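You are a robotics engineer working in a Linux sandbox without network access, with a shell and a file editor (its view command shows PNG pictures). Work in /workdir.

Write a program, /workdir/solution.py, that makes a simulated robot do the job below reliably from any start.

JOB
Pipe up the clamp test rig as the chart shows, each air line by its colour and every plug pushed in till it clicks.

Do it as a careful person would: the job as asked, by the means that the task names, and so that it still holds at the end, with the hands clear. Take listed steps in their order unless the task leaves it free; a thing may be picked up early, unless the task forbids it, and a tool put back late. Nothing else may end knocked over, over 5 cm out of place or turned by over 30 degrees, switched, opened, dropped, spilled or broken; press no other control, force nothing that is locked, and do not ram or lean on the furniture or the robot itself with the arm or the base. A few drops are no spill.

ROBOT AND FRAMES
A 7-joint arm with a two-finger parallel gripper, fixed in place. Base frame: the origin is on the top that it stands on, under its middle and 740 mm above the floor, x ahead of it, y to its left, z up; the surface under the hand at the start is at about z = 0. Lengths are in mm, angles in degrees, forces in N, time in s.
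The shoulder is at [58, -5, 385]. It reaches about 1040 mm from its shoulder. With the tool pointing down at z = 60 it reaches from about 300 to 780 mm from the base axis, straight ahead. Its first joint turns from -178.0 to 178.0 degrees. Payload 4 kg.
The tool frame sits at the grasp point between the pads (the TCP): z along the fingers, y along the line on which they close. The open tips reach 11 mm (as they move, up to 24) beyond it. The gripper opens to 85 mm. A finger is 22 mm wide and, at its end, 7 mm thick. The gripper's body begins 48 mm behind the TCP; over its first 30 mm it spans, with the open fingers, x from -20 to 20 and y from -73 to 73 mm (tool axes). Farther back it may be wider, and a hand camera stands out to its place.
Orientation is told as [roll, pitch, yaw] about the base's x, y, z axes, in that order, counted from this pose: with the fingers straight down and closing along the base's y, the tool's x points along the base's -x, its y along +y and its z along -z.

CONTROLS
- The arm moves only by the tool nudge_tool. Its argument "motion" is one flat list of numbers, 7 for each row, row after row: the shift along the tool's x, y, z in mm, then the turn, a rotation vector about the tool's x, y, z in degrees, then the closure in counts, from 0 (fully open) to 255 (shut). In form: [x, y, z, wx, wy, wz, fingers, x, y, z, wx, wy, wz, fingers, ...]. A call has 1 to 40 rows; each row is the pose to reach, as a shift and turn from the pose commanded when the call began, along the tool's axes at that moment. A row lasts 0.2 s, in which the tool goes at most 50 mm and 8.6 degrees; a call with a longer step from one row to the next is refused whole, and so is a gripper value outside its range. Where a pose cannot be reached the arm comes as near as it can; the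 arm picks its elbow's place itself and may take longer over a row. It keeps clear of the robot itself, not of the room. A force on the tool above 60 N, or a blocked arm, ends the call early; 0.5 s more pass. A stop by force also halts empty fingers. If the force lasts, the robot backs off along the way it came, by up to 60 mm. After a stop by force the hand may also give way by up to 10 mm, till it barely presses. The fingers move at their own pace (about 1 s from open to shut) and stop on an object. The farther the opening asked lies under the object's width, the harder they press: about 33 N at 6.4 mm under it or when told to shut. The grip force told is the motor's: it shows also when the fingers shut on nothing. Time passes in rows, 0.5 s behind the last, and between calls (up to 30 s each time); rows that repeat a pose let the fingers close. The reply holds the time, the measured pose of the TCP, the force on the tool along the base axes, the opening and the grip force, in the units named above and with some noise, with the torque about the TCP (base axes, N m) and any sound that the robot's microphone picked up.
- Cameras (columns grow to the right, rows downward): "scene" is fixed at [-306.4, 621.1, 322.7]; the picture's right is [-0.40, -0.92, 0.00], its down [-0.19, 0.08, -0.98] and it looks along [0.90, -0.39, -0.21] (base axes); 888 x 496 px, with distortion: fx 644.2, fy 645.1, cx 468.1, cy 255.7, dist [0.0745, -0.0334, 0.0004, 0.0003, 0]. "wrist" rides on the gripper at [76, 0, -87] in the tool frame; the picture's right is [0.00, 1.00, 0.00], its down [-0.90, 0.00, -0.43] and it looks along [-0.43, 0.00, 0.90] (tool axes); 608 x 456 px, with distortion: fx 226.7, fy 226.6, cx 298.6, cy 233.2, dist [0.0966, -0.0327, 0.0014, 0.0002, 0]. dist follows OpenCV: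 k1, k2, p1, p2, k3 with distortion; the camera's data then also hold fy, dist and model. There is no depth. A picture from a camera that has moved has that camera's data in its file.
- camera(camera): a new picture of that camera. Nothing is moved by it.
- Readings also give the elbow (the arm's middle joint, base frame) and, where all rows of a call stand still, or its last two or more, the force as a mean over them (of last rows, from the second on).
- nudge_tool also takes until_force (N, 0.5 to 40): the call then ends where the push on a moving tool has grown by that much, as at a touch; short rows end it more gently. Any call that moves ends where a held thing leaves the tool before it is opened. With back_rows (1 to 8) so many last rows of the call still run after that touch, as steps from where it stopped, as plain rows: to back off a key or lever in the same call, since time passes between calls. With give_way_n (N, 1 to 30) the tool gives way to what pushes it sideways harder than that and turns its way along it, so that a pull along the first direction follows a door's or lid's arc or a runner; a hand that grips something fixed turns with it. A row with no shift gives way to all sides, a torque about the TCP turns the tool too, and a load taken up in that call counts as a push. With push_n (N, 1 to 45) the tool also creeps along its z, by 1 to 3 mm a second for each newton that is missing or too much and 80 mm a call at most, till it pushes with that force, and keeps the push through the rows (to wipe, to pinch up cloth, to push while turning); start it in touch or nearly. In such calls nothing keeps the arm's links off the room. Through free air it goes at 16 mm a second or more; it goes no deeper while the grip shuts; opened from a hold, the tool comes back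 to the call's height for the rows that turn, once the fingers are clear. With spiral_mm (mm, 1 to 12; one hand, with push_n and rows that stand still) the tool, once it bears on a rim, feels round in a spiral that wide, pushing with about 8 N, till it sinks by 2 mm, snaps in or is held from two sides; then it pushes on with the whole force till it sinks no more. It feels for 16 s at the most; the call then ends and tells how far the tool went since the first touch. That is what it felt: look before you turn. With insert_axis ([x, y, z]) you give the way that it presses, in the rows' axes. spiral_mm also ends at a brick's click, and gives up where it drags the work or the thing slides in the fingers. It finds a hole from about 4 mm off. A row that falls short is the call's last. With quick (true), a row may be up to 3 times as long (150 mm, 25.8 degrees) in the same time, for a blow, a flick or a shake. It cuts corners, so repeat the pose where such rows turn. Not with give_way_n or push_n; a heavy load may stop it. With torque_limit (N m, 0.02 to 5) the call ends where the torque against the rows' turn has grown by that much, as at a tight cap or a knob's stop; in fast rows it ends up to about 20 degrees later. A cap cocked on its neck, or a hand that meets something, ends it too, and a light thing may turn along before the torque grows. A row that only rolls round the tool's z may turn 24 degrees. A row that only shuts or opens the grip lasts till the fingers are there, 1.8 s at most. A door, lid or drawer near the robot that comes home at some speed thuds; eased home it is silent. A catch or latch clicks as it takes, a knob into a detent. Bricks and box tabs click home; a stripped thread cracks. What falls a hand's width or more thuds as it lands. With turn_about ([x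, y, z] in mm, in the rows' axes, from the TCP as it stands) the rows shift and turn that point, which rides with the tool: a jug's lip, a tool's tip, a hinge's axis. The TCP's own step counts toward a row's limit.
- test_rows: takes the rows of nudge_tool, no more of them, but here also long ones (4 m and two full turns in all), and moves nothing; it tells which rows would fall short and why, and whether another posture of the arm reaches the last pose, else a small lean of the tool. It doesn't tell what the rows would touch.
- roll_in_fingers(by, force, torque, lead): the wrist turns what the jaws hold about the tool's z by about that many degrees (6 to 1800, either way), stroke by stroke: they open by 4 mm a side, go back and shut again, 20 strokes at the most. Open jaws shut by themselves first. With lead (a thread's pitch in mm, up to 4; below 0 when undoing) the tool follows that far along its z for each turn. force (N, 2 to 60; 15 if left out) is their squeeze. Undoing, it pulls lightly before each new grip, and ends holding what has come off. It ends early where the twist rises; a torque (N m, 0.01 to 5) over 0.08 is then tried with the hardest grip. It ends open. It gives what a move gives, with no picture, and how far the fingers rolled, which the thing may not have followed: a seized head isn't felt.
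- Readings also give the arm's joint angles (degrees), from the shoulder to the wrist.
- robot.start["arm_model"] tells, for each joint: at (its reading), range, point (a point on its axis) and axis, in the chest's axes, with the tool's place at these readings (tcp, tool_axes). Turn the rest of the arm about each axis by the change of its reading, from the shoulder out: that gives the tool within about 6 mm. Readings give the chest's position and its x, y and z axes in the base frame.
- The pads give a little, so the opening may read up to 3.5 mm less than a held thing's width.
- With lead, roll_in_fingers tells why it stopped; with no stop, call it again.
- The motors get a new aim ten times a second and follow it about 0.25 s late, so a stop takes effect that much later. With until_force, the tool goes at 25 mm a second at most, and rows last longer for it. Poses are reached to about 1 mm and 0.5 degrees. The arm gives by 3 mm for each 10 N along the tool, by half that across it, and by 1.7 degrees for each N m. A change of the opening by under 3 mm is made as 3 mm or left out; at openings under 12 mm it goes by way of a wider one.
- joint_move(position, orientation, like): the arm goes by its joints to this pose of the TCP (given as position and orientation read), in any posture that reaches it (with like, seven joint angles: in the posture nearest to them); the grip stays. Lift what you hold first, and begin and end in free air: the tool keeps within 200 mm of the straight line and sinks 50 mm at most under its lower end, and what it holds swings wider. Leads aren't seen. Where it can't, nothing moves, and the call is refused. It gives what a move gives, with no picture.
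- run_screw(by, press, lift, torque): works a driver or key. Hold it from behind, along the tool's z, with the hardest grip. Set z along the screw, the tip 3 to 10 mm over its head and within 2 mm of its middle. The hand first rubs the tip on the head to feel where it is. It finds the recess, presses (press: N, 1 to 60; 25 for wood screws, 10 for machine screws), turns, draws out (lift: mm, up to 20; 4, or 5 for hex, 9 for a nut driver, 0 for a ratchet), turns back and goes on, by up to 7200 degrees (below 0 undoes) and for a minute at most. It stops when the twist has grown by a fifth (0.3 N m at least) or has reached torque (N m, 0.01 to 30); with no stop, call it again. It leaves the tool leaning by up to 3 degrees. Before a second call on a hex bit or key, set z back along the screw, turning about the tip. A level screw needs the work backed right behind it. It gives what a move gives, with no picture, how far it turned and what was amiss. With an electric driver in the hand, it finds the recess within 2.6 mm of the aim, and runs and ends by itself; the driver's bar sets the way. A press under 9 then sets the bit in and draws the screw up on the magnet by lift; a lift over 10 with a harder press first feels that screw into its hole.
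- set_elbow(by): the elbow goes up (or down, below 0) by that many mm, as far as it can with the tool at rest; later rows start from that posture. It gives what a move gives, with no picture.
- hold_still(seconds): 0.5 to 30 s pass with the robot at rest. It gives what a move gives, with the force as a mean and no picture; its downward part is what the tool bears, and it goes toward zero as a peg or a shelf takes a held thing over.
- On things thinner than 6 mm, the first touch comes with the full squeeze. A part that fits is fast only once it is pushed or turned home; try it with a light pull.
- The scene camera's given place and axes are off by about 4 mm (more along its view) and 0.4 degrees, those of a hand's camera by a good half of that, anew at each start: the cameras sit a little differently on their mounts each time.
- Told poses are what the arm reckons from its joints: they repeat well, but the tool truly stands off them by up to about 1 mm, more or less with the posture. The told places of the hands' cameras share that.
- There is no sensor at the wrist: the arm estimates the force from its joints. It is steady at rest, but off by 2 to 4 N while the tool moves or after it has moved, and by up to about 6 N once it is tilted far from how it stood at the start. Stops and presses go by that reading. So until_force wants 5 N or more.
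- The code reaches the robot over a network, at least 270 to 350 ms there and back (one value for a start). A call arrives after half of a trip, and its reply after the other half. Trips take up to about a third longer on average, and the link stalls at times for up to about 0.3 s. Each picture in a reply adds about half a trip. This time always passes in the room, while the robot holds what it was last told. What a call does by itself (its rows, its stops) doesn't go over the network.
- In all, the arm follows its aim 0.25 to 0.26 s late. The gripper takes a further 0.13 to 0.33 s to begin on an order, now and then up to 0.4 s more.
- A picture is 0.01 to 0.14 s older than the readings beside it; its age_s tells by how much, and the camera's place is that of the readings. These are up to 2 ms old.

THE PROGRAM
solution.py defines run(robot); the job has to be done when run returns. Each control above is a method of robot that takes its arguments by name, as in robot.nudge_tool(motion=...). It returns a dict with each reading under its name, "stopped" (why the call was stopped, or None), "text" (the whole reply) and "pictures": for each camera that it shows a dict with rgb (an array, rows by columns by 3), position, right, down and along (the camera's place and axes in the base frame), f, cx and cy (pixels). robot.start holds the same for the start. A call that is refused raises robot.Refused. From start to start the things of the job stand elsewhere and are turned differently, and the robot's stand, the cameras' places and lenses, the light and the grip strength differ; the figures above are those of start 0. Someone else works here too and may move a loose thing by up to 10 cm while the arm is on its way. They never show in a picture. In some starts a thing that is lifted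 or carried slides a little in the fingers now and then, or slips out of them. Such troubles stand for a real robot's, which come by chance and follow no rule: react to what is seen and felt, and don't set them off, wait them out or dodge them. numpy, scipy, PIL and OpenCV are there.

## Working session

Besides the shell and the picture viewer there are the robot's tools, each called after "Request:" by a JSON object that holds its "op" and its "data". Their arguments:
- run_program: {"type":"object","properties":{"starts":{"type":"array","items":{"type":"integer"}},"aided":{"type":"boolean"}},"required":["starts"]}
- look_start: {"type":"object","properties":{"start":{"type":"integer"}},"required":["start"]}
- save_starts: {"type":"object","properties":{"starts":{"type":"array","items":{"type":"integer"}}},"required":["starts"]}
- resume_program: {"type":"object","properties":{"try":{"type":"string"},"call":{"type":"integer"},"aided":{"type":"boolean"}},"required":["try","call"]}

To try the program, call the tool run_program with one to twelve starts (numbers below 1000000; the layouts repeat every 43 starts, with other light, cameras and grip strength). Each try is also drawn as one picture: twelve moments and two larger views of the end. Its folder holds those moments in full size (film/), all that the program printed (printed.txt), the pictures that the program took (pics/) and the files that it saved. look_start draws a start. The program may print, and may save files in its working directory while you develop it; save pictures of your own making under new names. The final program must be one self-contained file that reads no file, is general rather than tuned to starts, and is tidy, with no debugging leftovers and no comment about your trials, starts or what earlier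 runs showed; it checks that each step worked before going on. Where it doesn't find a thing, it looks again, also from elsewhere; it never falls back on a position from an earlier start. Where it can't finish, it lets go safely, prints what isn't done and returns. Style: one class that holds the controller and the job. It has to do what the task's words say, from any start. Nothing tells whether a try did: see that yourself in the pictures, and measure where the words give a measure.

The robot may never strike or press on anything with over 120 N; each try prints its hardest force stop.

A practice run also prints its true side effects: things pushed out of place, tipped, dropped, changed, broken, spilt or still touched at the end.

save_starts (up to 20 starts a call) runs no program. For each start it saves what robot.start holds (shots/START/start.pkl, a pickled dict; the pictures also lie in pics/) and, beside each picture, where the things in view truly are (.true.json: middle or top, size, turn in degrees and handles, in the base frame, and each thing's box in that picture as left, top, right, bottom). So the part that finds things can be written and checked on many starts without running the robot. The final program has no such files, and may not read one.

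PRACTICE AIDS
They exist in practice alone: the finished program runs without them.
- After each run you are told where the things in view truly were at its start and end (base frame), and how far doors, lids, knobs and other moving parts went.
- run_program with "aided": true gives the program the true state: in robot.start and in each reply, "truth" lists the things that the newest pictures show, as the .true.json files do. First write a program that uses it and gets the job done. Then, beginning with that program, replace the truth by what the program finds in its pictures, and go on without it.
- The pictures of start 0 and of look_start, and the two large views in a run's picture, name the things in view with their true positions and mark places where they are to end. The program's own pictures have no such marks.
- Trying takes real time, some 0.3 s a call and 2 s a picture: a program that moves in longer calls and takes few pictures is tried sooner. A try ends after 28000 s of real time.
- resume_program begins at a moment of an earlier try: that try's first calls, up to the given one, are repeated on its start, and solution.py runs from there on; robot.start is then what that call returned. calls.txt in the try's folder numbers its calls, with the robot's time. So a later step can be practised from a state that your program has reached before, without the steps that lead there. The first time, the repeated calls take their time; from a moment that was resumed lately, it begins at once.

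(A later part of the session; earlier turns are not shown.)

```bash
cd /workdir && grep -e in_hand -e ' go (' -e ' take ' runs/016_start88/log.txt | awk '$1>355 && $1<540 || $1>880 && $1<1010 || $1>1330' | cut -c1-175; grep RIG runs/016_start88/log.txt | cut -c1-200; grep -h in_hand runs/01[3-5]_start{45,47,55,64,68}/log.txt | cut -c1-70 | paste - - 
```

```text
 375  take yellow 1 (291 168 25 353 0 0) behind 0 open 28 flip 0 square held (0.0 16.1) w 17.2 J (-12 53 -6 113 20 15 27)
 381   in_hand (4.8 7.5) true (3.5 -2.2 0.7) tilt 91 dh 1 w 15.6
 413  take yellow 1 (293 165 25 353 0 0) behind 0 open 28 flip 0 square held (0.0 16.1) w 17.2 J (-12 53 -6 113 19 15 28)
 418   in_hand (3.8 4.5) true (3.1 0.1 0.9) tilt 90 dh 0 w 17.2
 451  take yellow 1 (292 169 25 353 0 0) behind 0 open 28 flip 0 square held (0.0 16.1) w 17.2 J (-13 53 -6 113 19 14 29)
 456   in_hand (1.8 3.8) true (3.3 -0.5 0.8) tilt 110 dh 33 w 17.6
 461    go (174.6 16.2 61.9 270.0 0.0 0.0) {'until_force': 9} -> (173.8 36.4 61.0 270.4 0.2 -0.0) F (0 1 -1) w 17.6  stopped in row 5: the force on the tool changed by as much
 462    go (173.8 38.4 61.0 270.4 0.2 -0.0)  -> (173.0 37.6 60.7 270.5 0.3 0.0) F (-0 1 -1) w 17.6  
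 480    go (173.8 38.4 61.0 270.4 0.2 -0.0) {'push_n': 25} -> (177.8 34.7 58.5 270.4 -0.1 -1.5) F (-0 9 1) w 17.6  
 481    go (177.8 34.7 58.5 270.4 -0.1 -1.5)  -> (177.7 34.7 58.4 270.4 -0.1 -1.6) F (-0 9 1) w 17.6  
 484    go (243.2 100.0 78.1 315.0 0.0 0.0)  -> (243.6 95.6 76.9 315.0 0.5 -0.3) F (0 -0 -0) w 17.6  
 515  take yellow 1 (297 167 25 354 0 0) behind 0 open 28 flip 0 square held (0.0 16.5) w 17.6 J (-12 53 -5 114 18 14 31)
 521   in_hand (1.3 2.0) true (0.5 -0.9 1.3) tilt 90 dh 0 w 17.6
 525    go (173.2 18.0 61.5 270.0 0.0 0.0) {'until_force': 9} -> (173.5 25.5 61.7 270.1 -0.2 0.2) F (0 1 -1) w 17.6  stopped in row 7: the force on the tool changed by as much
 528    go (173.5 0.5 61.7 270.1 -0.2 0.2) {'until_force': 24} -> (173.7 20.0 61.5 269.9 -0.6 0.2) F (-1 1 -1) w 17.2 snap stopped in row 7: the force on the tool changed by a
 529    go (173.7 20.0 61.5 269.9 -0.6 0.2)  -> (173.7 20.2 61.3 269.9 -0.1 -0.0) F (-0 1 -1) w 17.2  
 889  take blue 1 (533 141 25 347 0 0) behind 0 open 28 flip 0 square held (0.0 16.1) w 17.2 J (-40 52 5 134 38 -6 38)
 901   in_hand (3.8 6.0) true (2.6 -1.5 0.5) tilt 92 dh 3 w 15.2
 943  take blue 1 (533 141 25 347 0 0) behind 0 open 28 flip 0 square held (0.0 16.2) w 17.2 J (-41 52 5 134 39 -6 38)
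 955   in_hand (3.8 4.8) true (2.6 -0.3 0.8) tilt 91 dh 2 w 17.2
 996  take blue 1 (532 139 25 346 0 0) behind 0 open 28 flip 0 square held (0.0 16.1) w 17.2 J (-40 52 5 134 40 -6 35)
1008   in_hand (4.1 5.2) true (3.4 0.8 0.3) tilt 91 dh 2 w 17.2
1351  take blue 1 (529 183 25 361 0 0) behind 0 open 28 flip 0 square held (0.0 16.4) w 17.6 J (-43 51 1 127 -16 2 106)
1368   in_hand (3.1 3.2) true (1.4 0.0 -0.8) tilt 90 dh 1 w 17.2
1372    go (408.7 18.0 60.7 270.0 0.0 17.0) {'until_force': 9} -> (409.2 26.0 60.7 270.2 -0.2 17.1) F (-1 0 -1) w 17.2  stopped in row 7: the force on the tool changed by as m
1375    go (409.2 1.0 60.7 270.2 -0.2 17.1) {'until_force': 24} -> (409.3 21.0 60.8 270.0 -0.6 16.8) F (-0 -0 -0) w 17.2 snap stopped in row 6: the force on the tool changed b
1376    go (409.3 21.0 60.8 270.0 -0.6 16.8)  -> (409.1 21.2 60.4 270.0 0.2 17.2) F (2 -0 -1) w 17.2  
  34 RIG {'fix': [-2.2897759102593294, -2.0078958437429373, 7.75965049851718, -0.08199670746529265, -0.2225510364396278, 0.053473315874568404], 'O': [549.289697362146, 270.2040200006427, 0.0], 'A': [[
 170   in_hand (0.3 1.0) true (1.3 0.2 -0.1) tilt 90 dh -1 w 17.6	 210   in_hand (-1.4 -0.8) true (-1.0 -0.4 0.1) tilt 90 dh -0 w 17.6
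 246   in_hand (-0.2 0.5) true (1.0 1.3 -0.2) tilt 90 dh -1 w 17.6	 277   in_hand (-1.2 -0.8) true (-0.6 0.3 0.5) tilt 89 dh -0 w 17.6
 313   in_hand (0.3 0.8) true (1.8 1.0 0.4) tilt 90 dh -1 w 17.6	 352   in_hand (-1.4 -1.0) true (-0.7 0.3 0.2) tilt 91 dh 4 w 17.6
 177   in_hand (-0.2 -0.2) true (-0.3 -0.1 0.1) tilt 90 dh -1 w 17.6	 214   in_hand (1.1 1.0) true (1.1 -0.4 -0.1) tilt 90 dh 1 w 17.6
 308   in_hand (-0.2 -0.2) true (-0.5 -0.1 -0.3) tilt 91 dh 1 w 17.6	 342   in_hand (1.3 1.2) true (1.5 0.4 -0.1) tilt 91 dh 2 w 17.6
 378   in_hand (-0.9 -1.0) true (-1.5 -0.4 -0.3) tilt 91 dh 1 w 17.6	 422   in_hand (2.8 3.2) true (2.2 -0.7 -0.4) tilt 90 dh 2 w 17.6
 182   in_hand (-0.7 -0.8) true (-0.4 1.1 0.2) tilt 90 dh -1 w 17.6	 218   in_hand (-0.7 -1.0) true (-0.5 0.3 0.6) tilt 90 dh 0 w 17.6
 254   in_hand (-1.2 -1.2) true (-0.6 0.1 0.2) tilt 91 dh 1 w 17.6	 289   in_hand (-2.2 -1.8) true (-1.8 0.7 0.1) tilt 90 dh 1 w 17.6
 325   in_hand (-0.4 -0.8) true (0.3 0.3 -0.4) tilt 90 dh 0 w 17.6	 368   in_hand (-1.7 -1.0) true (-0.9 0.7 0.5) tilt 90 dh 2 w 17.6
 150   in_hand (-0.4 0.2) true (-0.3 0.4 0.7) tilt 90 dh -1 w 17.6	 188   in_hand (1.6 2.5) true (1.8 -0.2 0.3) tilt 91 dh 2 w 17.6
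 223   in_hand (-1.9 -0.8) true (-1.5 0.5 -0.2) tilt 90 dh 1 w 17.6	 258   in_hand (1.6 3.0) true (1.2 0.1 0.2) tilt 90 dh 2 w 17.6
 296   in_hand (-0.9 -0.2) true (-1.5 0.2 -0.2) tilt 90 dh 0 w 17.6	 339   in_hand (1.3 2.5) true (0.9 -0.4 -0.4) tilt 90 dh 2 w 17.2
 231   in_hand (-0.2 0.2) true (-0.5 0.3 -0.3) tilt 90 dh -1 w 17.7	 267   in_hand (3.1 3.8) true (3.3 0.3 0.1) tilt 91 dh 2 w 17.7
 304   in_hand (3.6 4.8) true (3.6 0.2 1.3) tilt 91 dh 2 w 17.2	 342   in_hand (3.1 3.8) true (2.9 0.5 0.6) tilt 90 dh 1 w 17.7
 379   in_hand (4.3 5.2) true (3.7 -0.1 -0.1) tilt 91 dh 2 w 17.7	 415   in_hand (3.1 4.0) true (2.9 -0.6 0.2) tilt 90 dh 1 w 17.7
 453   in_hand (2.8 3.8) true (2.5 -0.1 0.3) tilt 90 dh 1 w 17.7	 489   in_hand (3.3 4.0) true (3.4 0.8 -0.1) tilt 91 dh 1 w 17.7
 526   in_hand (2.6 3.5) true (2.1 -0.1 -0.1) tilt 90 dh 1 w 17.7	 562   in_hand (-2.2 -1.2) true (-2.2 -0.4 0.1) tilt 90 dh 0 w 17.7
 597   in_hand (0.8 2.0) true (0.8 0.3 0.4) tilt 90 dh 0 w 17.7	 633   in_hand (-0.2 0.2) true (-0.0 -0.2 -0.0) tilt 90 dh 1 w 17.7
 675   in_hand (2.1 3.0) true (1.4 0.2 0.5) tilt 91 dh 4 w 17.7	
```

Request:
{"op": "run_program", "data": {"starts": [103,110,88,115,89,104,68,95], "aided": true}}

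```text
start 103: the program ran to its end; ended at 959 s after 561 calls; force stops 0; side effects: none; picture: runs/017_start103/film.png
truly, at the start (base frame, mm): blue air line middle [283.0, 405.0, 5.0]; blue air plug middle [296.0, 219.0, 8.0], turned -175.0 degrees; blue air plug middle [276.0, 592.0, 14.0], turned -177.0 degrees; red air line middle [277.0, 626.0, 8.0]; red air plug middle [254.0, 443.0, 8.0], turned -10.0 degrees; red air plug middle [266.0, 812.0, 8.0], turned -175.0 degrees; yellow air line middle [300.0, 474.0, 4.0]; yellow air plug middle [338.0, 276.0, 8.0], turned -171.0 degrees; yellow air plug middle [255.0, 671.0, 8.0], turned -167.0 degrees; piping chart middle [-103.0, 457.0, 133.0], turned 95.0 degrees
truly, at the end (base frame, mm): blue air line middle [306.0, 344.0, 40.0]; blue air plug middle [210.0, 265.0, 45.0], turned 93.0 degrees; blue air plug middle [210.0, 415.0, 45.0], turned 90.0 degrees; red air line middle [309.0, 525.0, 39.0]; red air plug middle [210.0, 460.0, 45.0], turned 90.0 degrees; red air plug middle [210.0, 582.0, 45.0], turned 90.0 degrees; yellow air line middle [311.0, 584.0, 32.0]; yellow air plug middle [210.0, 505.0, 45.0], turned 90.0 degrees; yellow air plug middle [211.0, 678.0, 44.0], turned -87.0 degrees
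Trying again: the red line does not lie as it seemed.
Trying again: stopped in row 3: the held thing left the tool; the commanded pose is now the measured one.
All six plugs have clicked in.

start 110: the program ran to its end; ended at 1210 s after 784 calls; force stops 0; side effects: al red a on the floor; al red b on the floor; picture: runs/017_start110/film.png
truly, at the start (base frame, mm): blue air line middle [520.0, 395.0, 4.0]; blue air plug middle [706.0, 410.0, 8.0], turned -86.0 degrees; blue air plug middle [333.0, 381.0, 8.0], turned -85.0 degrees; red air line middle [283.0, 439.0, 6.0]; red air plug middle [465.0, 401.0, 8.0], turned -112.0 degrees; red air plug middle [96.0, 456.0, 8.0], turned -92.0 degrees; yellow air line middle [346.0, 418.0, 4.0]; yellow air plug middle [537.0, 484.0, 8.0], turned -72.0 degrees; yellow air plug middle [154.0, 360.0, 8.0], turned -74.0 degrees
truly, at the end (base frame, mm): blue air line middle [567.0, 405.0, 36.0]; blue air plug middle [635.0, 310.0, 45.0], turned -180.0 degrees; blue air plug middle [485.0, 310.0, 45.0], turned -2.0 degrees; red air line middle [373.0, 677.0, -736.0]; red air plug middle [342.0, 862.0, -732.0], turned 17.0 degrees; yellow air line middle [315.0, 411.0, 32.0]; yellow air plug middle [395.0, 310.0, 45.0], turned -179.0 degrees; yellow air plug middle [222.0, 310.0, 45.0], turned -2.0 degrees
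Trying again: stopped in row 11: the held thing left the tool; the commanded pose is now the measured one.
Trying again: stopped in row 4: the held thing left the tool; the commanded pose is now the measured one.
Trying again: the red line was not found.
Trying again: the red line was not found.
Trying again: the red line was not found.
Trying again: the red line was not found.
Trying again: the red line was not found.
Trying again: the red line was not found.
Trying again: the red line was not found.
Trying again: the red line was not found.
Trying again: the red line was not found.
Trying again: the red line was not found.
Trying again: the red line was not found.
Trying again: the red line was not found.
Trying again: the red line was not found.
Trying again: the red line was not found.
Trying again: the red line was not found.
Trying again: the red line was not found.
Trying again: the red line was not found.
Trying again: the red line was not found.
Trying again: the red line was not found.
Trying again: the red line was not found.
Trying again: the red line was not found.
Trying again: the red line was not found.
Trying again: the red line was not found.
Trying again: the red line was not found.
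Trying again: the red line was not found.
Trying again: the red line was not found.
Trying again: the red line was not found.
Trying again: the red line was not found.
Trying again: the red line was not found.
Trying again: the red line was not found.
Trying again: the red line was not found.
Not done: no plug has clicked into A, CLAMP.

start 88: the program ran to its end; ended at 771 s after 394 calls; force stops 0; side effects: none; picture: runs/017_start88/film.png
truly, at the start (base frame, mm): blue air line middle [428.0, -18.0, 4.0]; blue air plug middle [307.0, -161.0, 8.0], turned 139.0 degrees; blue air plug middle [544.0, 129.0, 8.0], turned 144.0 degrees; red air line middle [583.0, 173.0, 4.0]; red air plug middle [485.0, 14.0, 8.0], turned 148.0 degrees; red air plug middle [680.0, 333.0, 8.0], turned 149.0 degrees; yellow air line middle [539.0, -38.0, 4.0]; yellow air plug middle [405.0, -190.0, 8.0], turned 138.0 degrees; yellow air plug middle [673.0, 113.0, 8.0], turned 138.0 degrees; piping chart middle [297.0, 382.0, 133.0], turned 59.0 degrees
truly, at the end (base frame, mm): blue air line middle [380.0, -51.0, 32.0]; blue air plug middle [265.0, -32.0, 45.0], turned 48.0 degrees; blue air plug middle [371.0, 74.0, 45.0], turned -133.0 degrees; red air line middle [510.0, 76.0, 33.0]; red air plug middle [403.0, 106.0, 45.0], turned 46.0 degrees; red air plug middle [489.0, 192.0, 45.0], turned -135.0 degrees; yellow air line middle [563.0, 123.0, 30.0]; yellow air plug middle [435.0, 138.0, 45.0], turned 46.0 degrees; yellow air plug middle [557.0, 260.0, 45.0], turned -135.0 degrees
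All six plugs have clicked in.

start 115: the program ran to its end; ended at 1133 s after 728 calls; force stops 0; side effects: al red a on the floor; al red b on the floor; picture: runs/017_start115/film.png
truly, at the start (base frame, mm): blue air line middle [460.0, 384.0, 4.0]; blue air plug middle [647.0, 389.0, 8.0], turned -88.0 degrees; blue air plug middle [273.0, 379.0, 8.0], turned -88.0 degrees; red air line middle [358.0, 431.0, 6.0]; red air plug middle [522.0, 519.0, 8.0], turned -55.0 degrees; red air plug middle [181.0, 377.0, 8.0], turned -78.0 degrees; yellow air line middle [439.0, 447.0, 4.0]; yellow air plug middle [641.0, 443.0, 8.0], turned -88.0 degrees; yellow air plug middle [237.0, 454.0, 8.0], turned -91.0 degrees; piping chart middle [542.0, 74.0, 133.0], turned 175.0 degrees
truly, at the end (base frame, mm): blue air line middle [566.0, 406.0, 36.0]; blue air plug middle [635.0, 310.0, 45.0], turned -180.0 degrees; blue air plug middle [485.0, 310.0, 45.0], turned -2.0 degrees; red air line middle [421.0, 674.0, -732.0]; red air plug middle [411.0, 861.0, -732.0], turned -173.0 degrees; yellow air line middle [315.0, 411.0, 31.0]; yellow air plug middle [395.0, 310.0, 45.0], turned -179.0 degrees; yellow air plug middle [222.0, 310.0, 45.0], turned 0.0 degrees; piping chart middle [542.0, 74.0, 133.0], turned 175.0 degrees
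Trying again: the red line was not found.
Trying again: the red line was not found.
Trying again: the red line was not found.
Trying again: the red line was not found.
Trying again: the red line was not found.
Trying again: the red line was not found.
Trying again: the red line was not found.
Trying again: the red line was not found.
Trying again: the red line was not found.
Trying again: the red line was not found.
Trying again: the red line was not found.
Trying again: the red line was not found.
Trying again: the red line was not found.
Trying again: the red line was not found.
Trying again: the red line was not found.
Trying again: the red line was not found.
Trying again: the red line was not found.
Trying again: the red line was not found.
Trying again: the red line was not found.
Trying again: the red line was not found.
Trying again: the red line was not found.
Trying again: the red line was not found.
Trying again: the red line was not found.
Trying again: the red line was not found.
Trying again: the red line was not found.
Trying again: the red line was not found.
Trying again: the red line was not found.
Trying again: the red line was not found.
Trying again: the red line was not found.
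Trying again: the red line was not found.
Trying again: the red line was not found.
Not done: no plug has clicked into A, CLAMP.

start 89: the program ran to its end; ended at 961 s after 532 calls; force stops 0; side effects: none; picture: runs/017_start89/film.png
truly, at the start (base frame, mm): blue air line middle [516.0, 288.0, 4.0]; blue air plug middle [699.0, 330.0, 8.0], turned -74.0 degrees; blue air plug middle [331.0, 258.0, 8.0], turned -81.0 degrees; red air line middle [319.0, 334.0, 7.0]; red air plug middle [502.0, 373.0, 8.0], turned -79.0 degrees; red air plug middle [134.0, 315.0, 8.0], turned -87.0 degrees; yellow air line middle [390.0, 358.0, 4.0]; yellow air plug middle [590.0, 380.0, 8.0], turned -73.0 degrees; yellow air plug middle [191.0, 381.0, 8.0], turned -100.0 degrees; piping chart middle [385.0, -66.0, 133.0], turned 164.0 degrees
truly, at the end (base frame, mm): blue air line middle [567.0, 305.0, 34.0]; blue air plug middle [635.0, 210.0, 45.0], turned -179.0 degrees; blue air plug middle [485.0, 210.0, 45.0], turned 3.0 degrees; red air line middle [385.0, 307.0, 31.0]; red air plug middle [440.0, 210.0, 45.0], turned -179.0 degrees; red air plug middle [318.0, 210.0, 45.0], turned 0.0 degrees; yellow air line middle [315.0, 311.0, 33.0]; yellow air plug middle [395.0, 210.0, 45.0], turned -177.0 degrees; yellow air plug middle [222.0, 210.0, 45.0], turned -1.0 degrees; piping chart middle [385.0, -66.0, 133.0], turned 164.0 degrees
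Trying again: stopped in row 7: the held thing left the tool; the commanded pose is now the measured one.
All six plugs have clicked in.

start 104: the program ran to its end; ended at 1101 s after 662 calls; force stops 0; side effects: al red a on the floor; al red b on the floor; picture: runs/017_start104/film.png
truly, at the start (base frame, mm): blue air line middle [438.0, 252.0, 4.0]; blue air plug middle [625.0, 245.0, 8.0], turned -92.0 degrees; blue air plug middle [251.0, 260.0, 8.0], turned -92.0 degrees; red air line middle [439.0, 355.0, 6.0]; red air plug middle [609.0, 430.0, 8.0], turned -59.0 degrees; red air plug middle [258.0, 316.0, 8.0], turned -84.0 degrees; yellow air line middle [521.0, 354.0, 4.0]; yellow air plug middle [718.0, 310.0, 8.0], turned -105.0 degrees; yellow air plug middle [322.0, 386.0, 8.0], turned -98.0 degrees; piping chart middle [422.0, -100.0, 133.0], turned -175.0 degrees
truly, at the end (base frame, mm): blue air line middle [567.0, 305.0, 34.0]; blue air plug middle [635.0, 210.0, 45.0], turned -180.0 degrees; blue air plug middle [485.0, 210.0, 45.0], turned 0.0 degrees; red air line middle [553.0, 670.0, -732.0]; red air plug middle [504.0, 850.0, -732.0], turned -159.0 degrees; red air plug middle [584.0, 485.0, -732.0], turned 4.0 degrees; yellow air line middle [315.0, 311.0, 31.0]; yellow air plug middle [395.0, 210.0, 45.0], turned -178.0 degrees; yellow air plug middle [222.0, 210.0, 45.0], turned -1.0 degrees
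Trying again: the red line was not found.
Trying again: the red line was not found.
Trying again: the red line was not found.
Trying again: the red line was not found.
Trying again: the red line was not found.
Trying again: the red line was not found.
Trying again: the red line was not found.
Trying again: the red line was not found.
Trying again: the red line was not found.
Trying again: the red line was not found.
Trying again: the red line was not found.
Trying again: the red line was not found.
Trying again: the red line was not found.
Trying again: the red line was not found.
Trying again: the red line was not found.
Trying again: the red line was not found.
Trying again: the red line was not found.
Trying again: the red line was not found.
Trying again: the red line was not found.
Trying again: the red line was not found.
Trying again: the red line was not found.
Trying again: the red line was not found.
Trying again: the red line was not found.
Trying again: the red line was not found.
Trying again: the red line was not found.
Trying again: the red line was not found.
Trying again: the red line was not found.
Trying again: the red line was not found.
Trying again: the red line was not found.
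Trying again: the red line was not found.
Trying again: the red line was not found.
Not done: no plug has clicked into A, CLAMP.

start 68: the program ran to its end; ended at 804 s after 429 calls; force stops 0; side effects: none; picture: runs/017_start68/film.png
truly, at the start (base frame, mm): blue air line middle [430.0, 65.0, 4.0]; blue air plug middle [285.0, -54.0, 8.0], turned 129.0 degrees; blue air plug middle [575.0, 183.0, 8.0], turned 129.0 degrees; red air line middle [576.0, 89.0, 4.0]; red air plug middle [425.0, -22.0, 8.0], turned 126.0 degrees; red air plug middle [727.0, 200.0, 8.0], turned 126.0 degrees; yellow air line middle [496.0, -3.0, 4.0]; yellow air plug middle [329.0, -116.0, 8.0], turned 124.0 degrees; yellow air plug middle [664.0, 110.0, 8.0], turned 124.0 degrees; piping chart middle [296.0, 399.0, 133.0], turned 62.0 degrees
truly, at the end (base frame, mm): blue air line middle [380.0, -51.0, 33.0]; blue air plug middle [265.0, -32.0, 45.0], turned 48.0 degrees; blue air plug middle [371.0, 74.0, 45.0], turned -134.0 degrees; red air line middle [511.0, 76.0, 34.0]; red air plug middle [403.0, 106.0, 45.0], turned 45.0 degrees; red air plug middle [489.0, 192.0, 45.0], turned -135.0 degrees; yellow air line middle [563.0, 124.0, 30.0]; yellow air plug middle [435.0, 138.0, 45.0], turned 46.0 degrees; yellow air plug middle [557.0, 260.0, 45.0], turned -135.0 degrees
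All six plugs have clicked in.

start 95: the program ran to its end; ended at 865 s after 487 calls; force stops 0; side effects: none; picture: runs/017_start95/film.png
truly, at the start (base frame, mm): blue air line middle [559.0, 382.0, 4.0]; blue air plug middle [746.0, 391.0, 8.0], turned -87.0 degrees; blue air plug middle [372.0, 373.0, 8.0], turned -88.0 degrees; red air line middle [362.0, 407.0, 6.0]; red air plug middle [539.0, 347.0, 8.0], turned -116.0 degrees; red air plug middle [186.0, 468.0, 8.0], turned -110.0 degrees; yellow air line middle [560.0, 493.0, 4.0]; yellow air plug middle [761.0, 474.0, 8.0], turned -96.0 degrees; yellow air plug middle [359.0, 513.0, 8.0], turned -96.0 degrees; piping chart middle [562.0, 41.0, 133.0], turned -159.0 degrees
truly, at the end (base frame, mm): blue air line middle [566.0, 405.0, 33.0]; blue air plug middle [635.0, 310.0, 45.0], turned -180.0 degrees; blue air plug middle [485.0, 310.0, 44.0], turned 4.0 degrees; red air line middle [383.0, 407.0, 35.0]; red air plug middle [440.0, 310.0, 45.0], turned 0.0 degrees; red air plug middle [318.0, 310.0, 45.0], turned 0.0 degrees; yellow air line middle [315.0, 411.0, 34.0]; yellow air plug middle [395.0, 310.0, 45.0], turned -179.0 degrees; yellow air plug middle [222.0, 310.0, 45.0], turned -2.0 degrees
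All six plugs have clicked in.
```

```bash
cd /workdir; for s in 110 115 104; do grep -v -e MAST -e ELBOW runs/017_start$s/log.txt | awk '/not found/{exit} {print}' | tail -12 | cut -c1-160; echo; done; grep RIG runs/017_start115/log.txt; grep camera runs/017_start115/calls.txt | awk '$2>400 && $2<520'
```

```text
 434   in_hand (0.3 0.5) true (0.4 0.0 0.6) tilt 90 dh 1 w 17.7
 438    go (150.3 18.4 62.1 270.0 0.0 0.0) {'until_force': 9} -> (151.1 25.6 62.5 269.8 -0.6 0.0) F (-0 1 1) w 17.7  stopped in row 7: the force on the tool cha
 440    go (151.1 0.6 62.5 269.8 -0.6 0.0) {'until_force': 24} -> (151.5 19.4 63.1 269.3 -1.6 -0.5) F (-1 1 -0) w 17.7 snap stopped in row 7: the force on the t
 442    go (151.5 19.4 63.1 269.3 -1.6 -0.5)  -> (151.6 19.3 63.1 269.3 -1.6 -0.5) F (-2 1 -0) w 17.7  
 446  PLUG blue 1 True CLICK
 449 SURVEY#13 b (-26 6 269) (138 5 270) | r (208 222 185) (564 226 359) | y (259 76 186) (645 76 357) {0: 20.5, 1: 20.0}
 462  take red 0 (207 223 25 185 0 0) behind 0 open 28 flip 0 square held (0.0 17.5) w 17.7 J (40 76 -39 58 45 59 97)
 469   in_hand (-19.7 -19.2) true (0.4 -1.0 -0.5) tilt 92 dh -3 w 17.7
 477  PLUG red 2 False NOCLICK
 477  lay (86 205) 185
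 486    go (86.9 205.1 140.0 184.9 0.1 -0.2)  -> (87.1 204.8 140.7 184.9 0.1 -0.2) F (-0 -2 -0) w 28.1 thud, thud, thud 
 499 SURVEY#14 b (-14 2 269) (151 1 270) | y (259 76 187) (644 76 357) {0: 20.25, 1: 20.0}

 384   in_hand (-1.9 -1.0) true (-0.9 -0.5 -0.2) tilt 90 dh 1 w 17.6
 390    go (149.6 16.8 61.9 270.0 0.0 0.0) {'until_force': 9} -> (150.5 23.2 62.4 269.8 -0.9 -0.2) F (1 1 2) w 17.6  stopped in row 7: the force on the tool cha
 392    go (150.5 -1.8 62.4 269.8 -0.9 -0.2) {'until_force': 24} -> (150.8 17.3 62.9 269.4 -1.7 -0.4) F (1 -3 1) w 17.6 snap stopped in row 7: the force on the 
 393    go (150.8 17.3 62.9 269.4 -1.7 -0.4)  -> (150.8 17.3 62.9 269.3 -1.7 -0.4) F (1 -3 1) w 17.6  
 398  PLUG blue 1 True CLICK
 400 SURVEY#11 b (-27 6 269) (138 5 270) | r (202 223 185) (558 224 358) | y (258 78 186) (644 79 357) {0: 20.5, 1: 20.0}
 413  take red 0 (202 223 25 186 0 0) behind 0 open 28 flip 0 square held (0.0 18.0) w 17.6 J (40 76 -38 57 44 59 97)
 420   in_hand (-18.4 -17.5) true (2.3 0.1 0.1) tilt 90 dh -0 w 17.6
 428  PLUG red 2 False NOCLICK
 428  lay (87 205) 185
 439    go (89.4 210.9 140.0 184.3 0.3 -0.9)  -> (91.1 214.1 141.1 183.9 0.5 -1.1) F (-0 0 1) w 27.2 thud, thud 
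 451 SURVEY#12 b (-14 2 270) (151 1 270) | y (258 78 186) (643 79 358) {0: 20.75, 1: 20.25}

 406   in_hand (0.6 1.0) true (0.6 0.0 0.3) tilt 90 dh -0 w 17.5
 411    go (149.5 18.5 61.8 270.0 0.0 0.0) {'until_force': 9} -> (150.3 25.8 61.7 269.8 -0.4 -0.1) F (-1 -1 1) w 17.5  stopped in row 7: the force on the tool c
 413    go (150.3 0.8 61.7 269.8 -0.4 -0.1) {'until_force': 24} -> (150.5 19.8 61.7 269.7 -0.6 -0.2) F (2 -1 2) w 17.5 snap stopped in row 7: the force on the t
 414    go (150.5 19.8 61.7 269.7 -0.6 -0.2)  -> (150.4 20.0 61.5 269.8 -0.1 0.1) F (1 0 0) w 17.5  
 418  PLUG blue 1 True CLICK
 421 SURVEY#12 b (-27 5 269) (138 5 270) | r (200 221 185) (557 223 358) | y (259 76 187) (644 70 355) {0: 20.0, 1: 20.5}
 435  take red 0 (200 221 25 185 0 0) behind 0 open 28 flip 0 square held (0.0 16.3) w 17.5 J (34 66 -26 79 36 44 101)
 442   in_hand (-21.9 -21.0) true (-2.1 0.5 0.7) tilt 91 dh -1 w 17.5
 449  PLUG red 2 False NOCLICK
 449  lay (8 195) 185
 460    go (4.6 195.6 140.0 185.3 -0.1 0.7)  -> (2.0 195.3 137.4 185.3 -0.2 1.2) F (-0 -1 -2) w 27.0 thud, thud 
 471 SURVEY#13 b (-14 1 270) (151 1 271) | y (259 76 186) (644 70 356) {0: 19.75, 1: 20.0}

  28 RIG {'fix': [-0.2826606320499446, -0.20766932339316707, -4.7644474426839425, 0.11361060473190528, -0.0387630762342994, -0.045058859033768106], 'O': [635.7179043608877, 299.0087488181935, 0.0], 'A': [[-0.9999980339296741, 0.0019829616199913557, 0.0], [0.0019829616199912945, 0.9999980339296741, 0.0], [0.0, 0.0, 1.0]], 'bench': [0.14227056503295898, 0.013333320617675781]}
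227 400.6 s camera
229 406.5 s camera
236 420.7 s camera
247 443.3 s camera
250 447.0 s camera
253 451.5 s camera
257 457.0 s camera
260 460.8 s camera
263 465.2 s camera
267 470.6 s camera
270 474.3 s camera
273 478.8 s camera
277 484.1 s camera
280 487.9 s camera
283 492.3 s camera
287 497.7 s camera
290 501.4 s camera
293 505.9 s camera
297 511.4 s camera
300 515.1 s camera
303 519.6 s camera
```

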